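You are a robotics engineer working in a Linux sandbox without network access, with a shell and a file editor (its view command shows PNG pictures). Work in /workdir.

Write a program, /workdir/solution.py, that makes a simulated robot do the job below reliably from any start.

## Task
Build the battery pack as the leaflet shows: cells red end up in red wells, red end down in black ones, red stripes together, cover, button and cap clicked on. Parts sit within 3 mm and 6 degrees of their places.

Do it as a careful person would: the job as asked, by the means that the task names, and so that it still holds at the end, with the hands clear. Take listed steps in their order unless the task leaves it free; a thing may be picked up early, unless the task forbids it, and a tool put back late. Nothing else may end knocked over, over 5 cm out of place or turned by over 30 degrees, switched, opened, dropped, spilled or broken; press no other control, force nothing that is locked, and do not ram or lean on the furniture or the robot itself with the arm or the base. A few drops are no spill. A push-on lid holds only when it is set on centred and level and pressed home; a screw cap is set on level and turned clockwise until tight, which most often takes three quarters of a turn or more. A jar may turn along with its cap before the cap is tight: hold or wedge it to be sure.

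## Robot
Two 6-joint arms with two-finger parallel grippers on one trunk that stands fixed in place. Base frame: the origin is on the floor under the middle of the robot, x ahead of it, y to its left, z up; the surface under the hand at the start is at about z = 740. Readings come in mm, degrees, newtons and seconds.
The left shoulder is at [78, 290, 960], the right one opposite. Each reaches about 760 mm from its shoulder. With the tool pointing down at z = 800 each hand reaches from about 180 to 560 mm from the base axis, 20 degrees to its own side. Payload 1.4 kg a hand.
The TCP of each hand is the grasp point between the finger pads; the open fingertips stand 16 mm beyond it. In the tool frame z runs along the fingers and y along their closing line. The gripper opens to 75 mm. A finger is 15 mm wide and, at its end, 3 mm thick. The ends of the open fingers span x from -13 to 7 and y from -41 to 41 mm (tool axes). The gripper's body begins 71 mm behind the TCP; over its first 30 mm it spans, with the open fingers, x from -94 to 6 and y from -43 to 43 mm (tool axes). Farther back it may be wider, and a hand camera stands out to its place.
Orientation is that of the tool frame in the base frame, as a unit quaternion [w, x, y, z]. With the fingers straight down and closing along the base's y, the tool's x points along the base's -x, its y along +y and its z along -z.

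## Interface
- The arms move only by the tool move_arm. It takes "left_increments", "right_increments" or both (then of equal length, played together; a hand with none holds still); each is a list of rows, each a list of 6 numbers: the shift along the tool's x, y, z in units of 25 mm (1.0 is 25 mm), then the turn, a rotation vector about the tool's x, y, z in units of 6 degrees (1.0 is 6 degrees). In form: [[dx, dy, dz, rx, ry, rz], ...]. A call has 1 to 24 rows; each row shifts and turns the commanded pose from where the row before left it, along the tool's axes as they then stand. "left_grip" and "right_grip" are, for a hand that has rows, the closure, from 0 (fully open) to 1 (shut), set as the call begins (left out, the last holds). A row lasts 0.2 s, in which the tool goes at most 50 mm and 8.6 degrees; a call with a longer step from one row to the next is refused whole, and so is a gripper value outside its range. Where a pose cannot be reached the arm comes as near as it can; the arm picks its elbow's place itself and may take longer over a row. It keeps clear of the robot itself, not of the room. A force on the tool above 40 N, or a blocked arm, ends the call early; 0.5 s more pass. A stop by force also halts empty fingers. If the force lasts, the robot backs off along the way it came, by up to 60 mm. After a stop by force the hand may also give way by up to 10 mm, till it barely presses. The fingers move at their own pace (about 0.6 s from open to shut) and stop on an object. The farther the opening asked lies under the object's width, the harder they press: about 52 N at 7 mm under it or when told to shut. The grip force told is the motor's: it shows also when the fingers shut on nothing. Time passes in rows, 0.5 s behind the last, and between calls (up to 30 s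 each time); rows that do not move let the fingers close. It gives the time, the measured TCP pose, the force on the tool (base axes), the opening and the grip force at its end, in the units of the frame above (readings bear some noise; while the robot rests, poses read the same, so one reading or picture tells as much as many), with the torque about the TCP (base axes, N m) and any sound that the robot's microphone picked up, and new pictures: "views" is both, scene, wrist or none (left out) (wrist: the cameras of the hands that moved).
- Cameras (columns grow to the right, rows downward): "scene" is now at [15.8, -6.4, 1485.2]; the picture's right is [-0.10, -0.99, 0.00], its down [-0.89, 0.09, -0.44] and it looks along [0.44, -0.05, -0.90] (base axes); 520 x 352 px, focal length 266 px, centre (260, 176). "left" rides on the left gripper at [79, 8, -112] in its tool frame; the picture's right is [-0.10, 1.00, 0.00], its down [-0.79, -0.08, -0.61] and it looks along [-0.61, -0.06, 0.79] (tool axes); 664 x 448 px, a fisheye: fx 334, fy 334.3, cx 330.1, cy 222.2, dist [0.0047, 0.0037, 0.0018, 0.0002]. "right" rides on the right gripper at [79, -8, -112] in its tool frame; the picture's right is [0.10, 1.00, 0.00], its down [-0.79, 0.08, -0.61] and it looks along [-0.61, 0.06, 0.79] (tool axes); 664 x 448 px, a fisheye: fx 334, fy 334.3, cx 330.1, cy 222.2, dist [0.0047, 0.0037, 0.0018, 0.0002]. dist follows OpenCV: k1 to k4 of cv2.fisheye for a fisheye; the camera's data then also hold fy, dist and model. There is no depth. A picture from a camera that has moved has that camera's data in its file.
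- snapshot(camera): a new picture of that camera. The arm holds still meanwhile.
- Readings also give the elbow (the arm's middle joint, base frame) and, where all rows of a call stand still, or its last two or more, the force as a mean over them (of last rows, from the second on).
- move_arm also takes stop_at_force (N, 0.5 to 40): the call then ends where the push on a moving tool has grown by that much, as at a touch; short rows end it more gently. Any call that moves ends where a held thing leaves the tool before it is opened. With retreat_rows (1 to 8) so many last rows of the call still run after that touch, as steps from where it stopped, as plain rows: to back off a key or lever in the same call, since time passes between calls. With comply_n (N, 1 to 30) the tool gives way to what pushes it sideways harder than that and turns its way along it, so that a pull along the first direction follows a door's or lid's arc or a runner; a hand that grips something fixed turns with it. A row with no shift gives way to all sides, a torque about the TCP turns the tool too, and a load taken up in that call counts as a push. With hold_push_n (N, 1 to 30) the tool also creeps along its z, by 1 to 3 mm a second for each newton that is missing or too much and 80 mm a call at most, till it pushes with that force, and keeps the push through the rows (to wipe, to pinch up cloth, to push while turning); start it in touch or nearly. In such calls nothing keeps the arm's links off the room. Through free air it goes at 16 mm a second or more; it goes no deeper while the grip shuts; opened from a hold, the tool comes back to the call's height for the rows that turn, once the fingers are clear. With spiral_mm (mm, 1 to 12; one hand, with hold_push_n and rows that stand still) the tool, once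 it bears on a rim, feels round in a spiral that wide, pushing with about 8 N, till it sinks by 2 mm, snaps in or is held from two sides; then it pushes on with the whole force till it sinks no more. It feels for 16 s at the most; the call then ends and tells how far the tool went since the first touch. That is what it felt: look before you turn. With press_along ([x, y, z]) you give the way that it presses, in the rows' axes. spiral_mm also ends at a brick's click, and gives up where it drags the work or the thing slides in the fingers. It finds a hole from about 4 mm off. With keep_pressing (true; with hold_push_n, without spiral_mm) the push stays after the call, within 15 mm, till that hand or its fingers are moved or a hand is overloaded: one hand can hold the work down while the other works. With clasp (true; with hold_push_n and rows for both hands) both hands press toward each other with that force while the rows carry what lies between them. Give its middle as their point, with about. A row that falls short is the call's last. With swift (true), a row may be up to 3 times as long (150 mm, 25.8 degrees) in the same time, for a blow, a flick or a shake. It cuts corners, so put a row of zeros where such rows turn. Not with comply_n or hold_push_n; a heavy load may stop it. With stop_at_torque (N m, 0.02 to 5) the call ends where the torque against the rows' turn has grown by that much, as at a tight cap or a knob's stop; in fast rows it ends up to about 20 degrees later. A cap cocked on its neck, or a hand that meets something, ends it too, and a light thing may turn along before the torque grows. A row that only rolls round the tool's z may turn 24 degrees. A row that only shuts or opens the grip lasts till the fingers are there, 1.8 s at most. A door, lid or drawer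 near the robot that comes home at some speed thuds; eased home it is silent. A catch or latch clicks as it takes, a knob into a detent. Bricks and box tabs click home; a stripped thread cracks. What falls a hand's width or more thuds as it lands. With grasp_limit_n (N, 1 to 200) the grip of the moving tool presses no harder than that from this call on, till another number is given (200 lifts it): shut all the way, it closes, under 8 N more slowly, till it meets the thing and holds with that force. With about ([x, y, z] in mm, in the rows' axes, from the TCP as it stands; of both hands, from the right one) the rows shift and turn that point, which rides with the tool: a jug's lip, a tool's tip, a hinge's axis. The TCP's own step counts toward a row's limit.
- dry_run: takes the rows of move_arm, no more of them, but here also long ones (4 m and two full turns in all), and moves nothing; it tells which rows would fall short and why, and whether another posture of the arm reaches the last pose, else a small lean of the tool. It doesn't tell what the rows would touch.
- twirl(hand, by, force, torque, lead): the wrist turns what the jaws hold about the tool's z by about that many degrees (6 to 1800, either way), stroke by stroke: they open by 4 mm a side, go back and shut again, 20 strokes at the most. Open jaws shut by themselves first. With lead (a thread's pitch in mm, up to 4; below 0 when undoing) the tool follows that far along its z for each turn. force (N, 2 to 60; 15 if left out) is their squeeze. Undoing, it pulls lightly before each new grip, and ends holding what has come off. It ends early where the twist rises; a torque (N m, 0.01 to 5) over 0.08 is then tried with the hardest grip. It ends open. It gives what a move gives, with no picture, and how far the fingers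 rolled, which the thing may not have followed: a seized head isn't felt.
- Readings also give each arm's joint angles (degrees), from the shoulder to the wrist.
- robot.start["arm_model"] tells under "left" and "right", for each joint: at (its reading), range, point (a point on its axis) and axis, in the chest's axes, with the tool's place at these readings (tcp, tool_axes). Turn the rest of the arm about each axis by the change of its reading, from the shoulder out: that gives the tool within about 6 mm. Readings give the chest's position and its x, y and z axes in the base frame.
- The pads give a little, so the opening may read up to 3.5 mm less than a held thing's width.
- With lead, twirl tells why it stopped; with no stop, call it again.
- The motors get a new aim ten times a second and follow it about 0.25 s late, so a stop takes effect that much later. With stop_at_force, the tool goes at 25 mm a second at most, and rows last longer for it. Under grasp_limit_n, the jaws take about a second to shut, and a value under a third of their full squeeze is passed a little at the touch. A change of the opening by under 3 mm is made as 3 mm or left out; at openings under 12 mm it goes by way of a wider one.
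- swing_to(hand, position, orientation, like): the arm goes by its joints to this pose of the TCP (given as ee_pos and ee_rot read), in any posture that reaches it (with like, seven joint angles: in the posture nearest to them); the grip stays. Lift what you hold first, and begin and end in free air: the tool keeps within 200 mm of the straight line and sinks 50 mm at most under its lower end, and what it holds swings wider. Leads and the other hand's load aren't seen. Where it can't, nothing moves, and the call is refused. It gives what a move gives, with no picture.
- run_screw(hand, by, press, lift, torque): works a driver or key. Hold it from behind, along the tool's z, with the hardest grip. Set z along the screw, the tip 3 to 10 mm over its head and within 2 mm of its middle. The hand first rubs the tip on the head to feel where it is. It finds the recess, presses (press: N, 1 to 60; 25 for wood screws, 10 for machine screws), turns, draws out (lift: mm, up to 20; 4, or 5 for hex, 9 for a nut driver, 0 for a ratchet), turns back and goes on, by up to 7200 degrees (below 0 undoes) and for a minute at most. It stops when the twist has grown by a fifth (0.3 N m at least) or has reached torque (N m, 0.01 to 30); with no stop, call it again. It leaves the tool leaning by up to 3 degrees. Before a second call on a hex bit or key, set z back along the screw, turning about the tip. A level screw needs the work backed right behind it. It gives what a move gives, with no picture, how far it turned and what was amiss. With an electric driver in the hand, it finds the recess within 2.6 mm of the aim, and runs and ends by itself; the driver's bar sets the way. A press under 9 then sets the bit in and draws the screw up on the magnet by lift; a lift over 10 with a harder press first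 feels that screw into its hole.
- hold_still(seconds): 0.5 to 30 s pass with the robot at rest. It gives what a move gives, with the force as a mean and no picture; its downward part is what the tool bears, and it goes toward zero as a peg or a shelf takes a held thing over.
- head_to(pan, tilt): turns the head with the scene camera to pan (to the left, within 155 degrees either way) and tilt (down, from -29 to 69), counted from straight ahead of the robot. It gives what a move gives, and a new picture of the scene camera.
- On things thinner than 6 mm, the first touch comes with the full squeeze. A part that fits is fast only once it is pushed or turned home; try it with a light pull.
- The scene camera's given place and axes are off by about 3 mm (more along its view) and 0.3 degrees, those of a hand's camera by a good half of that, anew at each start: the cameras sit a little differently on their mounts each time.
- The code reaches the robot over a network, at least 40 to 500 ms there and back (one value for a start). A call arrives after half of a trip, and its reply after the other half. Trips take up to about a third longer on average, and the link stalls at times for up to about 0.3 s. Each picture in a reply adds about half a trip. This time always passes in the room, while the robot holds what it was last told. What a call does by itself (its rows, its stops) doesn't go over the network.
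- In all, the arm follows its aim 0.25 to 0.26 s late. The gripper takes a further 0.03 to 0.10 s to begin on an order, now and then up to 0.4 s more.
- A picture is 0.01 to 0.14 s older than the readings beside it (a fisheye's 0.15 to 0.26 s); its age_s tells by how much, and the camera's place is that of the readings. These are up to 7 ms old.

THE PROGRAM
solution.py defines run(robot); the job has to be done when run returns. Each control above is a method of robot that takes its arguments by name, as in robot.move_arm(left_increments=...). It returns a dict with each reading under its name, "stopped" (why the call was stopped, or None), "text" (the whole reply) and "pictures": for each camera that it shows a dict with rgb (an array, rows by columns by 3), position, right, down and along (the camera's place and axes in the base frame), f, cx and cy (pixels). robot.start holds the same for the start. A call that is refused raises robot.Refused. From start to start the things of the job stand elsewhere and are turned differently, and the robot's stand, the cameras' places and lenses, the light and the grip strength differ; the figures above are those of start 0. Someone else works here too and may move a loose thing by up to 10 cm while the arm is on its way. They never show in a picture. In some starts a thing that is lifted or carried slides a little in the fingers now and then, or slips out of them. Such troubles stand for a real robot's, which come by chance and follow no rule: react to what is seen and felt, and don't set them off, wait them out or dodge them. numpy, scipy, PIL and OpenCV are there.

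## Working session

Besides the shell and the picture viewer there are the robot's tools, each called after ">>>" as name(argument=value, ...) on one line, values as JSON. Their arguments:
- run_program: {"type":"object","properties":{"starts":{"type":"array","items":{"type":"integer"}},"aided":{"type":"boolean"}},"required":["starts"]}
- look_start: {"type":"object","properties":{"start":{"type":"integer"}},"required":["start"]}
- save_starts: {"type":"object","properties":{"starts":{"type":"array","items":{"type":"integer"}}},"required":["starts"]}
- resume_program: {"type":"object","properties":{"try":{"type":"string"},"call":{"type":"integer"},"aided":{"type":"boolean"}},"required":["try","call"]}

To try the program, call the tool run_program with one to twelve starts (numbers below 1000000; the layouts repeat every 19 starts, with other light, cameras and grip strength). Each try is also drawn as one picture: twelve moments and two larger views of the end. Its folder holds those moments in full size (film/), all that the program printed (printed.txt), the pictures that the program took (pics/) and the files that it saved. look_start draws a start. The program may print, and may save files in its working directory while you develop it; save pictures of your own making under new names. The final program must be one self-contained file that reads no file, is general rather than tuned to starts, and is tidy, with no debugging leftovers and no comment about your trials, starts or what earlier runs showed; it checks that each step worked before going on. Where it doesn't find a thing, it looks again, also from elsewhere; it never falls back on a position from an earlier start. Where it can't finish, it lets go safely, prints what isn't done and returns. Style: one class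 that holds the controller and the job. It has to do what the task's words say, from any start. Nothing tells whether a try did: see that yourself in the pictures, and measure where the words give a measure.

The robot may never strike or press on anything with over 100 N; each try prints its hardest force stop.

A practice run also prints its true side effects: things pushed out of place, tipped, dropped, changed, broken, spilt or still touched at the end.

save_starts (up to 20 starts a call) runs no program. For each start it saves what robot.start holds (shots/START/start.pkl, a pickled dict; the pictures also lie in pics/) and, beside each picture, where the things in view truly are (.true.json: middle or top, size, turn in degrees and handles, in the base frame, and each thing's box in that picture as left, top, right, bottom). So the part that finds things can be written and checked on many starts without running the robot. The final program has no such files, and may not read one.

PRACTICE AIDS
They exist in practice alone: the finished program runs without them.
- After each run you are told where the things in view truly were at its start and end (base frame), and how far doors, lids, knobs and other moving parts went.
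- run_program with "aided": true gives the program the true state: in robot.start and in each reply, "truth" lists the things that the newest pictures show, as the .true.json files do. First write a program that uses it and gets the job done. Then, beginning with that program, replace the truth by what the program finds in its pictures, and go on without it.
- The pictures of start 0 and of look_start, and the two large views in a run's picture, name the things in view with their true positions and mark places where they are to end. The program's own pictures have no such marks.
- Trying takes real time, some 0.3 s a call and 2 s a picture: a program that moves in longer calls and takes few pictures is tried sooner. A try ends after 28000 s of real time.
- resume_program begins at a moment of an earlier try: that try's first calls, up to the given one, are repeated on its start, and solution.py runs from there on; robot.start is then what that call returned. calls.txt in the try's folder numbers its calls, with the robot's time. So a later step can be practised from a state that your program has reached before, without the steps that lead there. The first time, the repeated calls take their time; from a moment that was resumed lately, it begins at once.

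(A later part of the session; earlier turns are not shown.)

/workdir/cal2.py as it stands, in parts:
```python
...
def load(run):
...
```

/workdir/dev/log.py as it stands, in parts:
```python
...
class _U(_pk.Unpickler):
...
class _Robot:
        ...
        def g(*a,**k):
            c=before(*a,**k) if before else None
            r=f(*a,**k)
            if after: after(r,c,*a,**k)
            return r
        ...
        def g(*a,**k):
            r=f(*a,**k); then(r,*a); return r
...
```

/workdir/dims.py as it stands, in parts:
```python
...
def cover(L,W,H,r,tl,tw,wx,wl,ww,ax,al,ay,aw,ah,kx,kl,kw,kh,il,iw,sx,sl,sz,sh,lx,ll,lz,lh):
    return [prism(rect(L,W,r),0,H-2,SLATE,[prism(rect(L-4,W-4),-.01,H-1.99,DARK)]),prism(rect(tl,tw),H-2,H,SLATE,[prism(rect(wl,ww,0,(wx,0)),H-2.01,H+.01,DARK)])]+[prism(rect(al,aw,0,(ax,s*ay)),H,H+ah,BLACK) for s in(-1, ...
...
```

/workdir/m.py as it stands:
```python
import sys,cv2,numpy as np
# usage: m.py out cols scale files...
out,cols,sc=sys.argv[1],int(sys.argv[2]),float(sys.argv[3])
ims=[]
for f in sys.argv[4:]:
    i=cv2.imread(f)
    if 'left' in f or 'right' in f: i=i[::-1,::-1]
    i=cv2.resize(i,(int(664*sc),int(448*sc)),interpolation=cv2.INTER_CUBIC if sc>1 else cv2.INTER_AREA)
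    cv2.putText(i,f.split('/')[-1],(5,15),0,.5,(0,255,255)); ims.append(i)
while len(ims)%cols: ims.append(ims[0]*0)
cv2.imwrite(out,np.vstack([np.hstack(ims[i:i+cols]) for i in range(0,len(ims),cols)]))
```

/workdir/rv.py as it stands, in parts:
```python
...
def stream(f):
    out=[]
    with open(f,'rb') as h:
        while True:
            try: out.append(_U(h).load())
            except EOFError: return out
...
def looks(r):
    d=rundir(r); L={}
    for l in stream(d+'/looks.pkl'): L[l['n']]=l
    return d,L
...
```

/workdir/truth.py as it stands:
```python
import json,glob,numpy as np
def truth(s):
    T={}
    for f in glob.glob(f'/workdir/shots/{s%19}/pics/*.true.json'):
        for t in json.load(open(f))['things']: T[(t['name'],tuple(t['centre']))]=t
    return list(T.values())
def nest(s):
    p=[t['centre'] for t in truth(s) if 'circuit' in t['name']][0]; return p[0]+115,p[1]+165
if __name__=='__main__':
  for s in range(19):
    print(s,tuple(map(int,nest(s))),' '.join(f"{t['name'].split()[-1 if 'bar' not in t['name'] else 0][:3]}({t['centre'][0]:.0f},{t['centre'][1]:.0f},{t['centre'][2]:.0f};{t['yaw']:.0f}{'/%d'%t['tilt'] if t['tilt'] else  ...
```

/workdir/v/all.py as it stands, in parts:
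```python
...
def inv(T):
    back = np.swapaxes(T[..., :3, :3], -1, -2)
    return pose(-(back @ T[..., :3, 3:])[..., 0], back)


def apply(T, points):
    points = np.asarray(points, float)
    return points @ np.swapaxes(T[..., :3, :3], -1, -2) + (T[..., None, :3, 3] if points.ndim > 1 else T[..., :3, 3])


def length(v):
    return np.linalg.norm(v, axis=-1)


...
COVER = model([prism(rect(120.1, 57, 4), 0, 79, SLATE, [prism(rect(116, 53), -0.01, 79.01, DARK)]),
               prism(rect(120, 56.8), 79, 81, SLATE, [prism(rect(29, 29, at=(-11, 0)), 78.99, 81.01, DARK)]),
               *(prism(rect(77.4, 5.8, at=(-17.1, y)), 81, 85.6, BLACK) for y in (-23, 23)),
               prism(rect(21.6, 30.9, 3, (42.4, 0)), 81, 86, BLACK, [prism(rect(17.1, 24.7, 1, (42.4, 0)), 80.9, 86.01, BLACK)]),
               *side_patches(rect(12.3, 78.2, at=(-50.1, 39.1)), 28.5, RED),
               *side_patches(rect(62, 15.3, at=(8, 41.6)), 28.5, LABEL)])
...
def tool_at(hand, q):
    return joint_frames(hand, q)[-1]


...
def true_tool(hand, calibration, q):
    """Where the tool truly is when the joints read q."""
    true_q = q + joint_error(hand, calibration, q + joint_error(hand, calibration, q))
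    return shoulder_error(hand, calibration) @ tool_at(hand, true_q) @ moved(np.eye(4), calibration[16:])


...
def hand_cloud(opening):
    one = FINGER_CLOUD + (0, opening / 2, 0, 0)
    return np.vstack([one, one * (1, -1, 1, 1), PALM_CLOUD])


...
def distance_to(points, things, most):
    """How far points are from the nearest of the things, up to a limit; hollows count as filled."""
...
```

View /workdir/v/a.png

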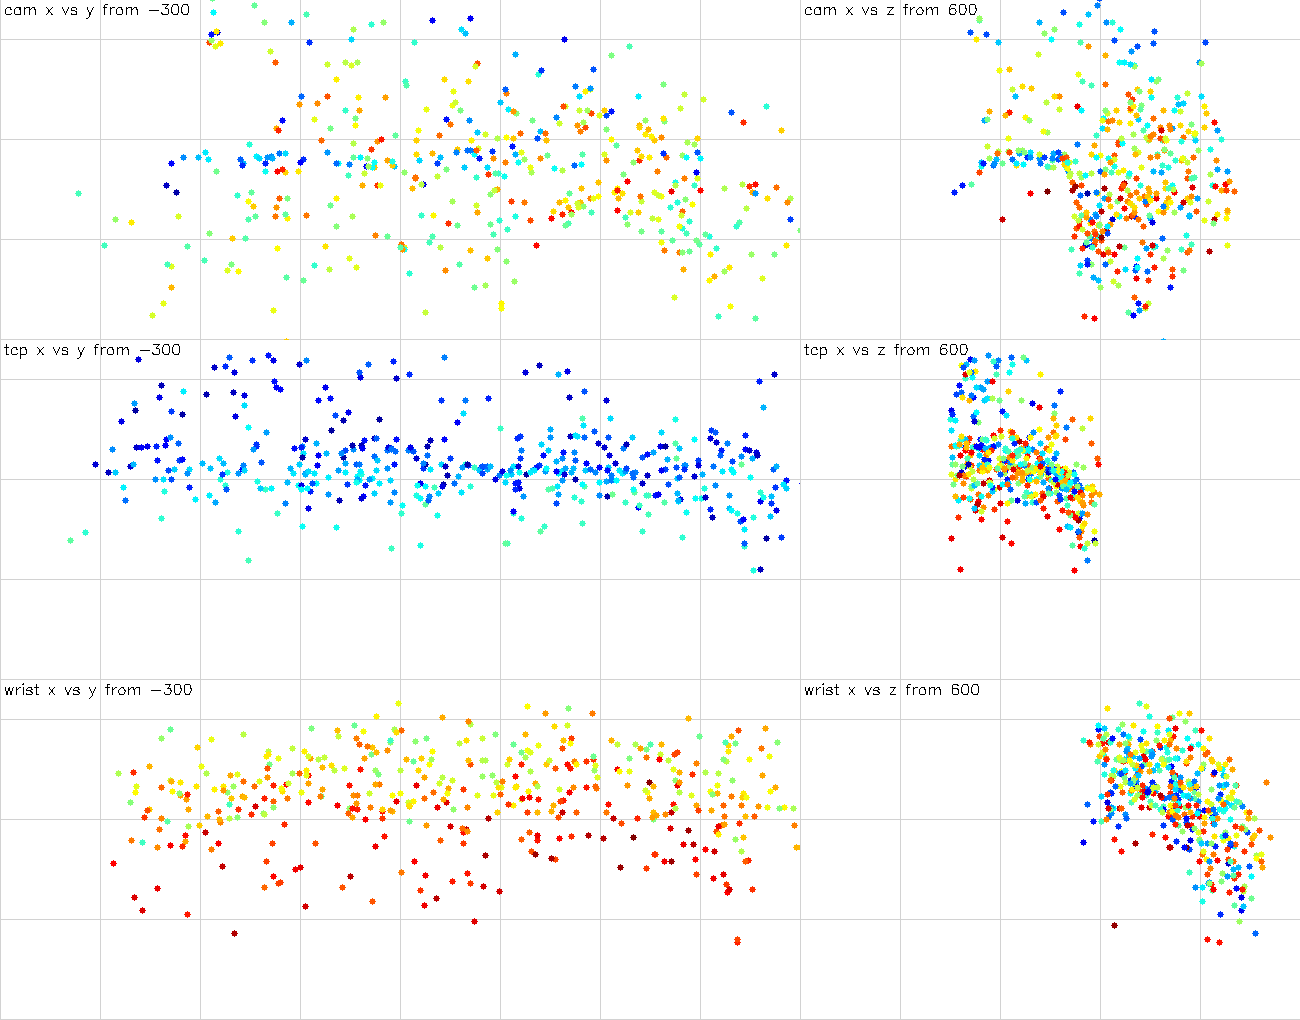

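```bash
cd /workdir && cat lib.py | head -40; cat > body2.py <<'E'
from body import *
from scipy.optimize import least_squares
def boxd(p,lo,hi):
    d=np.maximum(lo-p,p-hi); return length(np.maximum(d,0))+np.minimum(d.max(-1),0)
TB=tool_at('left',B); TF=tool_at('left',FREE)
# where in the tool frame does the platform front touch?
ims=[]
for X0,Z0 in ((150,840),):
    for r in (0,):
        pts=hand_cloud(75)
        for T,name in ((TB,'B'),(TF,'F')):
            P=apply(T,pts[:,:3]); d=(boxd(P,np.array([-300,-420,0]),np.array([X0,420,Z0]))-pts[:,3]).min(1)
            print(name,np.percentile(d,[0,1,5,25,50,75,95,100]))
print(np.c_[TB[:,:3,3],TB[:,:3,2]*100,apply(TB,(86,0,-121)),B][TB[:,0,3]>270][:40])
E
python body2.py
```

```text
import glob,pickle,time,sys
exec(compile(''.join(open(f).read() for f in sorted(glob.glob('/workdir/src/*.py'))),'/workdir/v/all.py','exec'))
open('/workdir/v/all.py','w').write(''.join(open(f).read() for f in sorted(glob.glob('/workdir/src/*.py'))))
from truth import truth,nest
np.set_printoptions(suppress=True,precision=1,linewidth=200)
def overlay(view,things,others=(),sc=3,size=None,at=None,lab=None):
    im=cv2.resize((255*(view.rgb[...,::-1]/255.)**.75).astype('u1'),None,fx=sc,fy=sc,interpolation=cv2.INTER_CUBIC)
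    if len(things):
        e=expected_edges(view,things,others,most=3000)
        for p in e.pixels: cv2.circle(im,tuple(np.round(((p+.5)*sc-.5)*4).astype(int)),3,(255,0,255),-1,cv2.LINE_AA,2)
    if size:
        c=(project(view,apply(things[0].pose,things[0].model.middle) if at is None else np.array(at,float))*sc).astype(int)
        im=cv2.getRectSubPix(im,size,(float(c[0]),float(c[1])))
    im=im[::-1,::-1].copy() if view.dist is not None else im
    if lab is not None: cv2.putText(im,str(lab),(3,14),0,.5,(0,0,0),3); cv2.putText(im,str(lab),(3,14),0,.5,(0,255,255))
    return im
def tile(ims,cols,out='/workdir/v/a.png'):
    ims=list(ims)
    while len(ims)%cols: ims.append(ims[0]*0)
    cv2.imwrite(out,np.vstack([np.hstack(ims[i:i+cols]) for i in range(0,len(ims),cols)]))
def survey_data(s):
    D=pickle.load(open(glob.glob(f'/workdir/runs/0{"09" if s<10 else "10"}_start{s}/survey.pkl')[0],'rb'))
    for v in D['V']: v.blockers=hand_things(v.tool,v.opening)
    D['scene'].blockers=[]
    D['fix']=D['bench']@inv(shift(*nest(s),752)@turn('z',-90))   # true frame -> frame of the run
    return D
B [-36.6 -15.2  -4.3  12.4  16.8  21.2  36.1  69.2]
F [-33.8   1.3  14.6  35.6  62.7  97.7 146.  212.5]
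[[ 313.   -74.1  796.5   48.4   16.3  -86.   179.4  -91.7  858.7   62.3   48.1   79.4   47.1  120.3   61.9]
 [ 314.2   -0.4  766.9   52.5   -4.7  -85.   182.7  -28.7  829.6   53.7   29.6  124.     4.1  113.3   71.7]
 [ 297.8  -25.2  787.8   59.1  -28.3  -75.5  174.5   49.3  823.6   60.9   26.6  127.5   -9.4  112.3   18.8]
 [ 284.3  -93.4  756.2   23.2  -30.9  -92.2  180.2  -27.7  839.2   57.8   42.8  100.8   13.7   91.8   35. ]
 [ 276.  -165.2  832.6   54.7  -56.2  -62.1  175.2  -56.5  840.3   70.    34.   109.3  -12.3  108.8   13.2]
 [ 278.9  165.2  821.3   27.4   62.3  -73.2  181.1   60.9  861.1   47.3   25.9  117.3   57.1  128.7   87.2]
 [ 287.8  284.3  808.6   50.6   64.3  -57.4  187.4  174.9  808.3   33.     5.6  154.4   12.7  144.6   73.5]
 [ 291.4  -23.3  780.2   62.1  -51.9  -58.8  173.    66.1  781.9   59.    27.8  144.9  -45.1  105.4   16.4]
 [ 307.4  267.4  775.4   42.4   24.3  -87.3  184.   215.8  839.7   16.1    8.2  152.4   -1.9  110.5   30.8]
 [ 291.    25.8  776.3   33.2   21.1  -91.9  309.1   54.   920.9   66.6   40.3  107.6   35.9  112.9  -70.8]
 [ 300.4   96.2  765.2   78.1  -11.8  -61.3  154.5  123.1  771.6   54.3   23.6  156.5  -42.2  124.4   28.9]
 [ 304.7  258.6  840.6   56.7   43.3  -70.1  184.3  174.9  864.3   28.8   -8.1  152.6   13.2  130.8   53.4]
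 [ 318.8  -47.9  798.2   81.5  -16.8  -55.4  179.5    3.4  796.    66.8   32.9  123.3  -16.9  133.1   23.6]
 [ 317.4   93.6  793.2   76.2  -16.4  -62.7  175.9  137.5  802.8   50.8   15.7  153.7  -33.6  119.1   17.8]
 [ 318.4    6.4  826.3   66.7   10.5  -73.7  182.9  -43.5  860.7   59.    22.2  120.2   18.6  128.7   80.3]
 [ 323.7  -32.   788.1   70.2    9.9  -70.5  179.9  -59.7  812.7   62.5   35.4  110.4   15.7  131.9   68.3]
 [ 278.2   18.4  784.4   12.3    1.7  -99.2  316.1   83.7  912.2   61.8   33.3  110.3   33.9   96.7  -66.6]
 [ 319.2 -161.8  770.7   77.5   -4.1  -63.   175.1 -128.5  783.2   71.6   58.2   74.9   22.7  136.3   40.7]
 [ 321.8  -70.7  811.5   70.5   24.8  -66.4  181.6 -116.9  827.6   66.8   45.8   85.3   44.6  138.2   82.4]
 [ 301.2   60.5  772.8   39.3   47.9  -78.5  185.9  -20.2  820.    55.6   41.   102.    49.4  126.5   84.2]
 [ 286.5  -66.9  761.9   69.    43.6  -57.8  153.8 -133.3  762.7   72.4   62.9   68.5   68.2  142.1  104.5]
 [ 280.3   30.9  787.8   36.    36.2  -86.   273.7   51.8  934.6   68.6   46.6   96.7   50.2  117.8  -49.7]
 [ 271.7  463.1  839.8   56.2   36.7  -74.1  156.3  375.4  872.2  -41.1  -15.1  160.5   -7.3   84.7    1. ]
 [ 313.8  239.1  761.7   60.6   33.8  -72.   180.9  179.2  789.9   30.3   15.7  157.5  -19.3  126.7   42.4]
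 [ 306.8  -66.   772.    39.9   17.6  -90.   181.9 -101.   844.1   60.5   49.2   82.6   45.4  115.7   71.4]
 [ 304.7  474.7  765.6   47.3   38.4  -79.3  186.1  397.1  809.8  -32.7   15.5  155.1  -28.    93.9   -4.7]
 [ 287.  -116.9  860.2   48.8    5.3  -87.1  296.2  -90.  1005.9   75.9   46.8   76.    52.8  119.1  -81.5]
 [ 304.9  109.7  796.5   62.6   26.1  -73.5  186.1   27.5  830.7   51.9   15.   140.    11.2  130.8   89.8]
 [ 318.4  -27.   774.6   55.2  -14.   -82.2  181.   -32.8  830.6   55.2   30.5  121.7    0.2  111.9   62.9]
 [ 321.6  144.5  823.5   67.2   14.4  -72.6  178.1  119.5  852.4   44.     5.4  144.9    1.9  124.8   43.5]
 [ 306.1  226.   769.9   49.3   23.7  -83.7  186.5  157.   824.4   25.5    9.4  154.7   -6.5  115.2   53. ]
 [ 281.9 -140.9  773.9    8.4   -2.   -99.6  341.   -87.8  899.3   69.6   61.1   60.5   55.7   94.1  -74.4]
 [ 273.2  -55.9  854.8   31.1   29.2  -90.4  276.3  -24.4  999.9   72.2   52.8   64.8   73.9  112.7  -48.3]
 [ 306.8   59.3  809.6   51.4   32.5  -79.4  185.4  -14.1  853.5   55.3   26.   115.7   36.5  127.4   85.2]
 [ 280.8  188.6  792.7   33.9  -23.8  -91.   170.5  254.2  867.5   24.4    1.9  152.3    1.7   85.6   -3.3]
 [ 293.7 -138.3  759.2   84.3    4.9  -53.5  146.1 -123.2  754.1   75.7   58.1   80.7   24.4  146.    54. ]
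 [ 278.8  306.1  769.7   40.7   55.6  -72.5  187.7  192.5  798.4   19.9    8.6  160.6   -4.1  131.4   63.7]
 [ 289.7  -19.5  783.2   34.3   22.2  -91.3  186.4  -94.9  858.6   58.4   37.7  100.3   42.5  114.1   96.2]
 [ 278.2  142.   799.2   54.2    0.3  -84.1  162.9  204.2  869.1   51.1    8.7  146.5    2.9  115.1   -0.4]
 [ 297.4  459.1  792.2   36.8   26.6  -89.1  180.2  400.9  862.2  -31.     8.   146.7   -1.7   92.3  -10.1]]
```

```bash
cd /workdir && cat > body2.py <<'E'
from body import *
from scipy.optimize import least_squares
def boxd(p,lo,hi):
    d=np.maximum(lo-p,p-hi); return length(np.maximum(d,0))+np.minimum(d.max(-1),0)
TB=tool_at('left',B); TF=tool_at('left',FREE)
S0=np.array([(86,8,-121,32),(0,40,0,20),(0,-40,0,20),(-40,40,-70,40),(-40,-40,-70,40),(-44,0,-140,45)],float)
def gaps(x,T):
    S=x[:24].reshape(6,4); P=apply(T,S[:,:3]); Z0,W,cx,cr,cz,tx,tw=x[24:]
    a=boxd(P,np.array([-300,-W,0]),np.array([150,W,Z0]))
    rr=length(P[...,:2]-(cx,300))-cr; b=np.maximum(rr,P[...,2]-cz)
    c=boxd(P,np.array([-300,-tw,0]),np.array([tx,tw,2000]))
    return np.stack([a,b,c],1)-S[:,3]
x0=np.r_[S0.ravel(),850,420,60,50,1050,40,60]
def res(x):
    return np.r_[gaps(x,TB).min((1,2)),2*np.minimum(gaps(x,TF[::2]).min((1,2)),0),(x-x0)/30]
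r=least_squares(res,x0,loss='soft_l1',f_scale=1.5); x=r.x
print(x[:24].reshape(6,4),x[24:]); g=gaps(x,TB); d=g.min((1,2))
print(np.percentile(d,[0,1,5,25,50,75,90,95,100]),np.percentile(gaps(x,TF).min((1,2)),[0,.1,1]))
print(np.bincount(g.reshape(len(g),-1).argmin(1),minlength=18).reshape(3,6))
print(np.c_[d,TB[:,:3,3],TB[:,:3,2]*100,apply(TB,(86,0,-121)),B][d>5])
E
python body2.py
```

```text
[[  90.     6.4 -122.9   23.5]
 [   1.8   39.8    6.3   20.1]
 [  -4.   -35.8   -4.    28.3]
 [ -10.2   42.9  -55.2   38.2]
 [ -36.6  -15.5  -69.7   69.4]
 [ -44.3    1.3 -137.    37.3]] [ 852.7  419.1   53.7   53.2 1050.   -26.6   58.6]
[-30.5 -12.6  -5.8  -1.1   1.3   4.7   8.   10.5  21.8] [-27.7 -10.7  -2.9]
[[ 63  59 122  52 106   0]
 [ 31   1   1   4   8   0]
 [  1   0   0   0   0   0]]
[[  10.2  220.7  452.1 ...   26.5   76.4  -88.5]
 [  14.2  214.7  441.9 ...   32.   106.    23.4]
 [   5.5  229.8  445.9 ...   35.9   62.5 -101.9]
 ...
 [   5.6  209.5  473.2 ...   25.6  121.6  -79.8]
 [   5.4  203.7  505.5 ...  -36.   107.5   32.2]
 [   9.7  212.8  476.5 ...    6.3   77.5   -9.1]]
```

```bash
cd /workdir && cat > body3.py <<'E'
from body import *
from scipy.optimize import least_squares
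np.set_printoptions(threshold=100000)
def boxd(p,lo,hi):
    d=np.maximum(lo-p,p-hi); return length(np.maximum(d,0))+np.minimum(d.max(-1),0)
TB=tool_at('left',B); TF=tool_at('left',FREE)
# symmetric pairs of balls
S0=np.array([(90,0,-121,30),(4,40,15,18),(-8,40,15,18),(0,50,-50,20),(-25,45,-12,20),(-85,45,-75,20),(-50,60,-60,20),(-44,0,-140,55)],float)
n=len(S0)
def gaps(x,T):
    S=x[:4*n].reshape(n,4); Z0,W,cx,cr,cz=x[4*n:]; out=[]
    for s in (1,-1):
        Q=S[:,:3]*(1,s,1); Q[0,1]=S[0,1]
        P=apply(T,Q)
        a=boxd(P,np.array([-300,-W,0]),np.array([150,W,Z0]))
        b=np.maximum(length(P[...,:2]-(cx,300))-cr,P[...,2]-cz)
        out.append(np.stack([a,b],1)-S[:,3])
    return np.minimum(*out)
x0=np.r_[S0.ravel(),850,420,60,50,1050]
def res(x):
    return np.r_[gaps(x,TB).min((1,2)),1*np.minimum(gaps(x,TF[::2]).min((1,2)),0),(x-x0)/30]
r=least_squares(res,x0,loss='cauchy',f_scale=2); x=r.x
print(x[:4*n].reshape(n,4),x[4*n:]); g=gaps(x,TB); d=g.min((1,2))
print(np.percentile(d,[0,1,5,25,50,75,90,95,100]),np.percentile(gaps(x,TF).min((1,2)),[0,.1,1]))
print(np.bincount(g.reshape(len(g),-1).argmin(1),minlength=2*n).reshape(2,n))
k=np.argsort(d); k=k[abs(d[k])>7]
print(np.c_[d,g.reshape(len(g),-1).argmin(1),TB[:,:3,3],TB[:,:3,2]*100,TB[:,:3,0]*100,apply(TB,(86,0,-121))][k].round().astype(int))
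E
python body3.py
```

```text
[[  88.5    8.3 -124.7   26.3]
 [   6.3   41.8   10.5   14.9]
 [  -6.3   46.5   15.1   10.5]
 [  -1.9   53.5  -54.7   26. ]
 [ -10.    35.4  -20.1   33.8]
 [ -87.2   56.2  -57.6   22.1]
 [ -51.1   47.5  -51.2   31. ]
 [ -32.2   -0.  -121.6   41.6]] [ 853.   421.4   59.    49.6 1050. ]
[-33.9 -17.1  -5.9  -0.8   0.3   1.6   3.7   5.4  20.4] [-31.2 -13.8  -2.7]
[[ 63 109  14  99  62  30  23   0]
 [ 32   1   0  13   0   2   0   0]]
[[ -34    0  294 -138  759   84    5  -54  -53   25  -81  146 -123  754]
 [ -30    0  287  -67  762   69   44  -58  -57  -16  -80  154 -133  763]
 [ -25    0  300   96  765   78  -12  -61  -60   15  -79  155  123  772]
 [ -18    8  249  250  840   51   -7  -85  -85    7  -52  114  265  898]
 [ -18    8  190  220  771   -9  -44  -90  -99   -5   12  116  269  890]
 [ -16    8  169  431  862   17   69  -71  -24  -66  -71  127  291  887]
 [ -13    8  221  342  809   19   10  -98  -98   -3  -19  114  328  911]
 [ -13    8  260  376  872   73   20  -65  -59  -30  -75  121  325  886]
 [  -9    8  246  361  854   46   28  -84  -67  -51  -53  133  284  910]
 [  -9    1  167  213  782  -47   12  -87  -88   -4   47  148  195  928]
 [  -9    8  178  282  881  -19  -12  -97  -90  -38   22  124  263 1018]
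 [  -9    1  180   62  770  -46   -6  -88  -82   41   40  166  105  911]
 [  -8    1  183   64  782  -43   23  -87  -81   33   49  166   64  929]
 [  -8    1  178  461  778  -41   31  -86  -85   22   48  154  442  924]
 [  -8    1  185  359  779  -33  -37  -87  -82  -33   46  154  375  923]
 [  -8    1  178   40  758  -28  -12  -95  -91  -27   30  133   31  899]
 [  -8    8  231  324  822   38    4  -92  -90   25  -36  107  341  902]
 [  -7    1  140  467  752  -20    6  -98  -85  -50   14   91  416  882]
 [  -7    0  194   -1  867   57  -56  -60  -41   44  -80   90  105  872]
 [  -7    8  251  201  882   58  -32  -75  -65   37  -66  125  272  917]
 [   7   11  184  313  900   16    9  -98  -54  -82  -17  118  230 1005]
 [   8   11  190  253  887   38   15  -91  -74  -54  -40   81  188  964]
 [   8   11  190  248  892   34   23  -91  -70  -58  -41   88  170  968]
 [   8    1  184  300  827  -32   -9  -94  -95    8   31  141  318  968]
 [   8    0  208  257  782   13   23  -96  -95  -24  -19  110  208  882]
 [   8    8  215  442  899   26   51  -82  -38  -73  -57  151  318  948]
 [   9    0  213  477  840   49   34  -81  -57  -58  -59  105  386  887]
 [  11    0  221  221  800   32   -1  -95  -89  -33  -30  104  194  888]
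 [  16    1  110  461  760   10  -19  -98   -3  -98   19   95  399  895]
 [  18    8  194  484  857   52   35  -78  -50  -61  -61   88  389  899]
 [  20    1  139 -229  895  -22  -77  -61    2   62  -79  167  -84  901]]
```

```bash
cd /workdir; grep -n -B14 -A22 "not to be seen" runs/014_start4/log.txt | cut -c1-170; cat rv.py; ls runs/014_start4
```

```text
130-75 241s   glide miss [-1.6  1.  -3. ] F [ 1 -1  0]
131-75 241s   look l 0.75/738 jump [-0.5  0.1 -0.5] held 0.66/0.91 [-2.3 -0.3 -1.4  0.3  0.3 -0.2]
132-75 241s   refit CRADLE 0.80/339/0.89 [-0.2  0.2  0.2  0.   0.  -0.1] 
133-76 244s   glide miss [-1.5  2.  10.4] F [ 1 -1  7]
134-76 244s   look l 0.76/739 jump [-1.6 -0.5  0.9] held 0.61/0.91 [-2.1 -0.4 -1.5  0.1  0.2 -0.1]
135-76 244s  lower False height 21.4 off [-1.7 -3. ]
136-77 248s   push 5 N moved [  1.9  -0.3 -10.4  -0.2  -0.   -0.2] F [ 3 -4 -1]
137-78 250s   glide miss [-0.7 -0.5  0.3] F [-1  1  0]
138-78 250s   look l 0.76/750 jump [ 0.5 -0.2 -1. ] held 0.53/0.91 [-2.2 -0.4 -1.8  0.2 -0.9 -0.1]
139-78 250s  lower True height 9.6 off [ 1.2 -0.4]
140-80 253s   jaws 26.0 -> 25.7, 0 N
141-81 256s   glide miss [-1.1  0.9 -2.3] F [ 0  0 -1]
142-81 256s   look l 0.73/1037 jump [-0.4 -0.5  0.3] 
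143-81 256s   refit CELL 0.48/138/0.91 [-0.8 -1.6 -1.7 -1.2  0.8  0.6] NOT SHOWN
144:81 256s SETBACK the cell is not to be seen in its place
145-82 260s   look l 0.78/1123 jump [-0.4  1.   0.2] 
146-84 269s   look r 0.78/1158 jump [ 0.9 -0.9  1. ] 
147-84 269s search: missing [] cpu 1
148-84 269s TAKE cell right grasp 6 w 18 skew 0 seats True cost 1.1 [-22.3   9.9  69.4]
149-85 273s   look r 0.78/1039 jump [-0.1 -0.3 -0.6] 
150-85 273s   refit CELL 0.81/132/0.92 [ 0.6  0.1 -0.1 -0.2 -1.1  0.2] 
151-86 276s   glide miss [-1.1  0.3  0.1] F [-1  0  0]
152-86 276s   look r 0.74/1030 jump [-0.3  0.  -0. ] 
153-86 276s   refit CELL 0.78/122/0.66 [ 0.1 -0.1 -0.3 -0.  -0.3  0.4] 
154-87 278s   glide miss [-0.8 -0.2 -0.9] F [-3 -2  1]
155-88 279s   jaws 0.0 -> 17.1, 51 N
156-89 282s   glide miss [-0.5 -0.3 -1.2] F [0 1 0]
157-89 282s   look r 0.76/1020 jump [-0.1  0.3 -0.7] held 0.65/0.66 [-1.7  0.3  0.6 -0.2 -1.6 -0.1]
158-89 282s INSERT 4
159-90 285s   look r 0.78/990 jump [ 0.4 -0.2 -0. ] held 0.70/0.78 [-1.4  0.3  0.4 -0.1 -1.5 -0.1]
160-90 285s   refit CRADLE 0.89/443/0.83 [-0.   0.1  0.2  0.   0.  -0. ] 
161-91 287s   glide miss [-0.7 -1.3 -1.3] F [ 0  0 -1]
162-91 287s   look r 0.77/982 jump [-0.9  0.8  0.3] held 0.72/0.81 [-1.4  0.3  0.3 -0.4 -2.2 -0.1]
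163-91 287s   refit CRADLE 0.88/427/0.79 [-0.   0.2  0.1  0.   0.  -0. ] 
164-92 290s   glide miss [-1.2  0.6  8.3] F [2 2 6]
165-92 290s   look r 0.75/954 jump [-0.1 -0.7  0.6] held 0.72/0.77 [-1.4  0.3  0.3 -0.6 -2.9 -0.1]
166-92 290s  lower False height 19.8 off [-0.2 -1.5]
# viewing a run's looks: rv.py RUN n[:model][,scale] ...
from lib import *
exec(open('/workdir/dev/log.py').read())
from PIL import Image
def stream(f):
    out=[]
    with open(f,'rb') as h:
        while True:
            try: out.append(_U(h).load())
            except EOFError: return out
def rundir(r): return glob.glob(f'/workdir/runs/{r}*' if '_' not in r else f'/workdir/runs/{r.split("_")[0].zfill(3)}_start{r.split("_")[1]}')[0]
def looks(r):
    d=rundir(r); L={}
    for l in stream(d+'/looks.pkl'): L[l['n']]=l
    return d,L
def get(d,L,n):
    l=L[n]; v=l['view']; files=[f for f in sorted(glob.glob(d+'/pics/*.png'),key=lambda f:int(f.split('/')[-1].split('_')[0])) if 'scene' not in f and '/000_' not in f]; k=sorted(L).index(n)
    if isinstance(v.rgb,np.ndarray): return Record(**vars(v)),l['things']
    for f in files[k:]+files[:k][::-1]:
        rgb=np.array(Image.open(f).convert('RGB'))
        if v.rgb is None or int(rgb[::7,::7].sum())==v.rgb: v.rgb=rgb; return Record(**vars(v)),l['things']
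if __name__=='__main__':
    d,L=looks(sys.argv[1]); ims=[]; sc=float(_os.environ.get('SC',2.2)); size=(int(_os.environ.get('W',620)),int(_os.environ.get('H',500)))
    for a in sys.argv[2:]:
        n=int(a.rstrip('r')); v,things=get(d,L,n); hand=v.blockers[:3]; held=v.blockers[3:]; v.blockers=hand
        parts=held+[t for t in things if hasattr(t.model,'name') or t.model is TRAY]
        tool=hand[2].pose; at=apply(tool,(0,0,float(_os.environ.get('Z',35))))
        ims.append(overlay(v,[] if a.endswith('r') else parts,[t for t in things if t not in parts],sc=sc,size=size if sc>1 else None,at=at,lab=a))
    tile(ims,min(len(ims),int(_os.environ.get('C',3))))
calls.txt
film
film.png
log.txt
looks.pkl
pics
plays.pkl
printed.txt
solution.py
state0.pkl
state1.pkl
state10.pkl
state11.pkl
state12.pkl
state13.pkl
state14.pkl
state15.pkl
state16.pkl
state17.pkl
state18.pkl
state2.pkl
state3.pkl
state4.pkl
state5.pkl
state6.pkl
state7.pkl
state8.pkl
state9.pkl
```

```bash
cd /workdir && grep -n -B14 -A22 "jaws missed" runs/014_start4/log.txt | cut -c1-170; tail -5 runs/014_start4/calls.txt | cut -c1-300; grep -c snap runs/014_start*/*.txt
```

```text
536-273 800s   glide miss [-1.1 -0.2  0.7] F [0 0 0]
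537-273 800s   look r 0.46/347 jump [ 1.1  0.3 -0.8] 
538-273 800s   refit COVER 0.76/700/0.94 [-1.2  1.9  2.4 -0.9 -0.8  0.1] 
539-273 800s == seat 17 button
540-273 800s TAKE button right grasp 2 w 23.9 skew 0 seats True cost 8.9 [85.1 12.4 -0.1]
541-274 804s   look r 0.83/116 jump [ 0.5  0.1 -1.1] 
542-274 804s   refit BUTTON 0.93/132/1.00 [ 0.1  0.4 -0.1  0.3 -0.1 -1.5] 
543-275 807s   glide miss [-2.8  0.3  0.5] F [0 0 1]
544-275 807s   look r 0.93/73 jump [-0.  -2.   1.3] 
545-275 807s   refit BUTTON 0.89/134/0.99 [-0.3 -0.2  0.6 -0.1 -0.1  0.4] 
546-276 809s   glide miss [ 0.7 -4.4  8.4] F [ 1 -5  6]
547-277 811s   jaws 0.0 -> 0.0, 37 N
548-278 812s   jaws 37.9 -> 37.8, 0 N
549-279 814s   glide miss [-2.9 -0.2  1. ] F [-4  1  0]
550:279 814s SETBACK the jaws missed the button
551-279 814s TAKE button right grasp 3 w 23.9 skew 0 seats True cost 9.2 [84.8 12.2  0.4]
552-281 822s   look r 0.82/248 jump [ 1.5 -2.6 -2.4] 
553-281 822s   refit BUTTON 0.60/103/0.97 [ 0.5 -2.5  0.1 -1.  -0.5 -0.2] 
554-282 825s   glide miss [-2.4  1.5 -0.2] F [1 1 0]
555-282 825s   look r 0.80/255 jump [ 0.6 -1.8  0.1] 
556-282 825s   refit BUTTON 0.55/80/0.98 [ 0.2 -0.3  0.4  0.  -0.  -0.4] 
557-283 828s   glide miss [-2.2  1.3 -0.7] F [0 0 1]
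558-284 829s   jaws 0.0 -> 22.9, 51 N
559-285 831s   glide miss [-1.4  0.3 -0. ] F [0 0 0]
560-285 831s   look r 0.72/261 jump [-0.2  0.5 -0.4] held 0.62/0.94 [-2.4  0.1 -0.1  0.1 -0.1  0.1]
561-285 831s INSERT 17
562-286 836s   look r 0.81/263 jump [1.9 0.3 0.6] held 0.93/1.00 [-2.3  0.1  0.4  0.  -0.   0.2]
563-286 836s   refit COVER 0.77/473/0.98 [ 0.1  0.2  0.2 -0.   0.  -0.1] 
564-287 839s   glide miss [-2.2  0.3 -0.8] F [0 0 0]
565-287 839s   look r 0.80/281 jump [-0.8  1.6 -0.1] held 0.94/1.00 [-2.4  0.1  0.6 -0.  -0.   0.3]
566-287 839s   refit COVER 0.80/454/0.98 [ 0.  -0.   0.4  0.   0.  -0.1] 
567-288 842s   glide miss [-0.4  1.4  4. ] F [ 1 -1  2]
568-288 842s   look r 0.87/259 jump [ 0.2 -0.8  0.1] held 0.95/1.00 [-2.4  0.1  0.7 -0.1  0.   0.4]
569-288 842s  lower True height 1.0 off [-0.9 -0.1]
570-289 846s   push 30 N moved [-0.5  0.  -1.5 -0.6  0.1 -0.3] F [ 1 -1  2]
571-289 846s   look r 0.85/280 jump [ 0.7 -0.1  0.2] held 0.95/1.00 [-2.5  0.1  0.7 -0.1 -0.1  0.4]
572-291 849s   jaws 31.9 -> 31.9, 0 N
303 883.2 s move_arm
304 884.9 s move_arm
305 887.4 s move_arm
306 889.1 s move_arm
307 892.8 s move_arm
runs/014_start0/calls.txt:0
runs/014_start0/log.txt:0
runs/014_start0/printed.txt:0
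runs/014_start1/calls.txt:0
runs/014_start1/log.txt:0
runs/014_start1/printed.txt:0
runs/014_start10/calls.txt:0
runs/014_start10/log.txt:0
runs/014_start10/printed.txt:0
runs/014_start4/calls.txt:0
runs/014_start4/log.txt:0
runs/014_start4/printed.txt:0
```

```bash
cd /workdir && SC=1 C=2 python rv.py 14_4 273 275 281 282 && cp v/a.png v/b.png && SC=3 C=3 W=500 H=500 Z=55 python rv.py 14_4 81 81r 85
```

```text
(no output)
```

View /workdir/v/b.png

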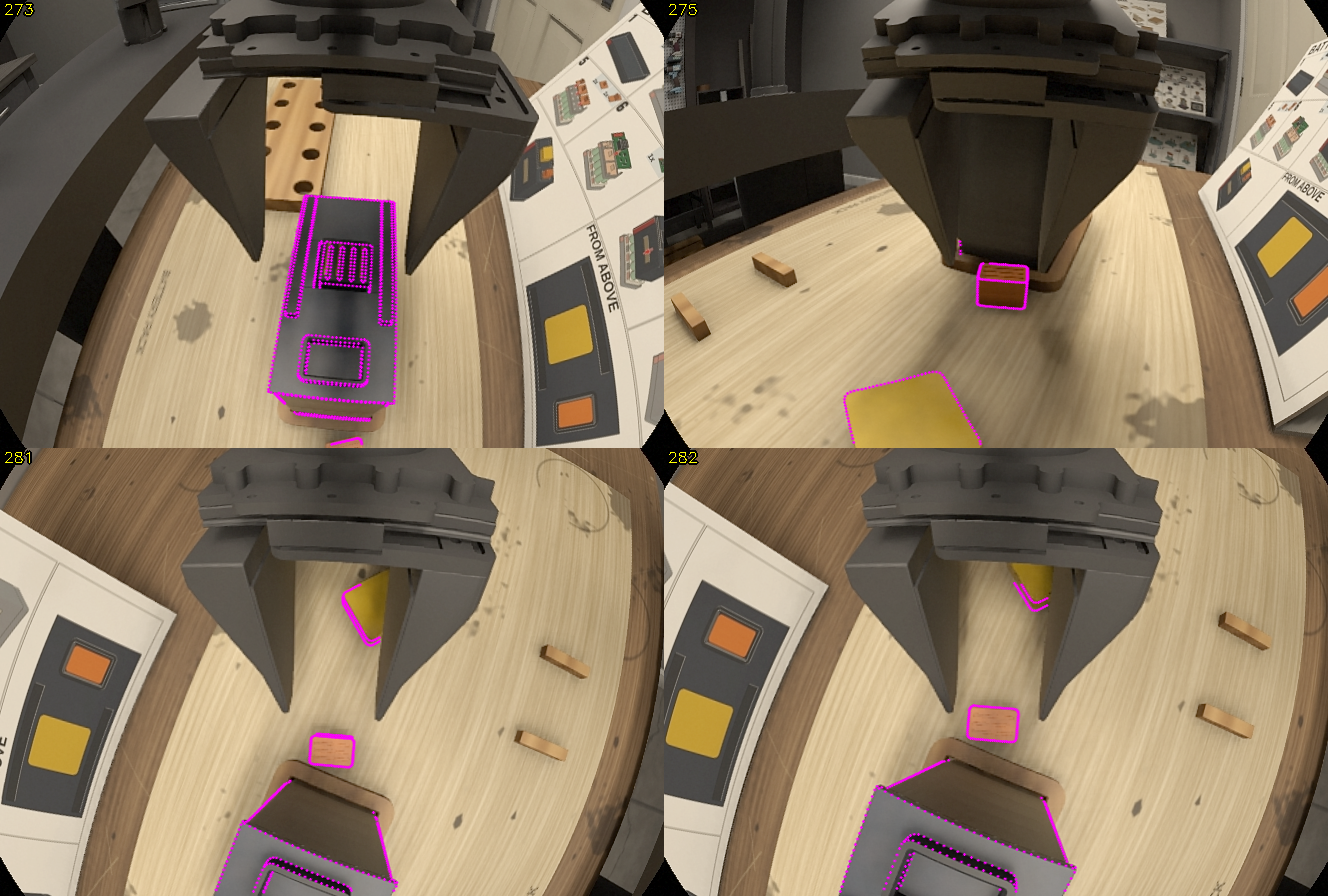

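View /workdir/v/a.png

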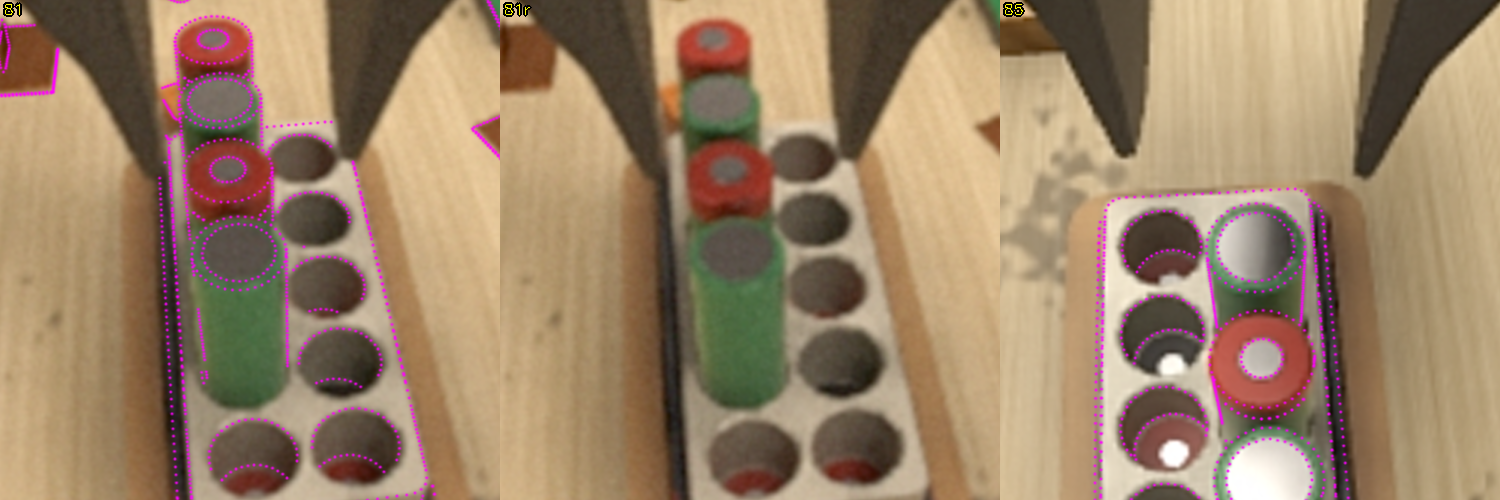

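```bash
cd /workdir && cat > t1.py <<'E'
from rv import *
d,L=looks('14_4'); S=_U(open(d+'/state17.pkl','rb')).load(); P={p['n']:p for p in stream(d+'/plays.pkl')}
arm=S['arms']['right']; l=L[275]; tool=l['view'].blockers[2].pose
nudge=inv(true_tool('right',arm.calibration,P[275]['q1']))@tool
T=true_tool('right',arm.calibration,P[276]['q1'])@nudge
c=hand_cloud(38); cover=[t for t in S['pack'] if t.model is COVER]
g=distance_to(apply(T,c[:,:3]),cover,100)-c[:,3]
for k in np.argsort(g)[:8]: print(c[k],g[k].round(1),apply(inv(cover[0].pose)@T,c[k,:3]))
print(apply(inv(T)@cover[0].pose,[(60,28,81),(60,-28,81),(53,15,86),(53,-15,86),(21,26,85.6),(21,-26,85.6)]))
print(inv(cover[0].pose)@T)
E
python t1.py
```

```text
Traceback (most recent call last):
  File "/workdir/t1.py", line 2, in <module>
    d,L=looks('14_4'); S=_U(open(d+'/state17.pkl','rb')).load(); P={p['n']:p for p in stream(d+'/plays.pkl')}
                         ^^
NameError: name '_U' is not defined
```

```bash
cd /workdir && sed -i 's/S=_U(open(d+.\/state17.pkl.,.rb.)).load()/S=stream(d+"\/state17.pkl")[0]/' t1.py && python t1.py
```

```text
[-47.8 -30.7 -50.    2.2] 7.7 [69.9 37.4 85.6]
[-42.1 -28.6 -40.    1.9] 8.5 [70.4 35.5 74.1]
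[-47.8 -19.  -50.    2.2] 11.1 [73.3 26.2 85.5]
[-42.1 -19.  -40.    1.9] 11.4 [73.2 26.3 74. ]
[-36.4 -19.  -30.    1.5] 11.6 [73.1 26.3 62.5]
[-30.7 -19.  -20.    1.2] 11.9 [73.  26.4 51. ]
[-36.4 -26.6 -30.    1.5] 11.9 [70.9 33.6 62.6]
[-25.5 -19.  -11.    0.9] 12.2 [73.  26.5 40.6]
[[ -56.1  -24.6  -39.9]
 [ -70.6   28.9  -32.1]
 [ -67.7  -14.3  -39.1]
 [ -75.5   14.4  -34.8]
 [ -91.1  -34.2  -24.9]
 [-104.6   15.5  -17.6]]
[[ 0.8  0.3 -0.5 94.3]
 [ 0.3 -1.  -0.1 13.4]
 [-0.5 -0.  -0.9 18.1]
 [ 0.   0.   0.   1. ]]
```

```bash
cd /workdir && ls runs/014_start4/film; cat fing.py | head -30; python -c "
from PIL import Image
import glob
for f in sorted(glob.glob('runs/014_start4/film/*'))[:2]: print(Image.open(f).size)"
```

```text
00_0s.png
01_24s.png
02_92s.png
03_122s.png
04_161s.png
05_202s.png
06_290s.png
07_365s.png
08_453s.png
09_563s.png
10_779s.png
11_893s.png
from dims import *
import pickle,sys
np.set_printoptions(suppress=True,precision=2,linewidth=200)
GREY=(40,38,36)
F=dict(z0=15,z1=-15,z2=-56,f0=6.,f1=7.,f2=7.,b0=-2.,b1=-24.,b2=-50.,t0=1.8,t1=7.2,t2=25.,i2=2.)
def finger(s,z0,z1,z2,f0,f1,f2,b0,b1,b2,t0,t1,t2,i2):
    sec=[np.array([[f,s*i,z],[f,s*t,z],[b,s*t,z],[b,0,z]]) for z,f,b,t,i in((z0,f0,b0,t0,0),(z1,f1,b1,t1,0),(z2,f2,b2,t2,0),(-66,f2,b2-8,t2,0))]
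    return model([loft(a,b,GREY) for a,b in zip(sec,sec[1:])],1.0)
rail=Record(model=model([prism(rect(110,140,0,(-44,0)),-130,-61,GREY)],50),pose=np.eye(4))
def toolpose(r,h):
    q=r[h+'_ee_rot']; return pose(r[h+'_ee_pos'],Rotation.from_quat([*q[1:],q[0]]).as_matrix())
import kin
def mount(r,h): return inv(toolpose(r,h))@make_view(r['pictures'][h]).pose
L=pickle.load(open('runs/005_start8/log.pkl','rb'))
ST=[pickle.load(open(f'shots/{s}/start.pkl','rb')) for s in range(19)]
NOM={}
for h in('left','right'):
    Ms=np.array([mount(r,h) for r in ST]); NOM[h]=pose(Ms[:,:3,3].mean(0),Rotation.from_matrix(Ms[:,:3,:3]).mean().as_matrix())
    print(h,Ms[:,:3,3].mean(0),Ms[:,:3,3].std(0),Rotation.from_matrix(Ms[:,:3,:3]).as_rotvec(degrees=True).mean(0),Rotation.from_matrix(Ms[:,:3,:3]).as_rotvec(degrees=True).std(0))
print('f',np.array([[r['pictures']['left'][k] for k in('f','cx','cy')] for r in ST]).std(0))
G=[]
for s,r in enumerate(ST):
    for h in('left','right'):
        rs=L[2:7] if s==8 else [r]
        M0=mount(rs[0],h)
        G.append(Record(h=h,s=s,M0=M0,M=M0.copy(),V=[(make_view(r['pictures'][h]),r[h+'_width']) for r in rs]))
def things(m,w): return [Record(model=m[s],pose=shift(y=s*w/2)) for s in(-1,1)]
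keys=list(F)
def step(reach):
    base={s:finger(s,**F) for s in(-1,1)}; dP={}
(640, 400)
(640, 400)
```

```bash
cd /workdir && python m.py v/a.png 3 1 runs/014_start4/film/{02,03,05,06,08,09,10}*.png runs/014_start0/film/{06,09}*.png
```

```text
(no output)
```

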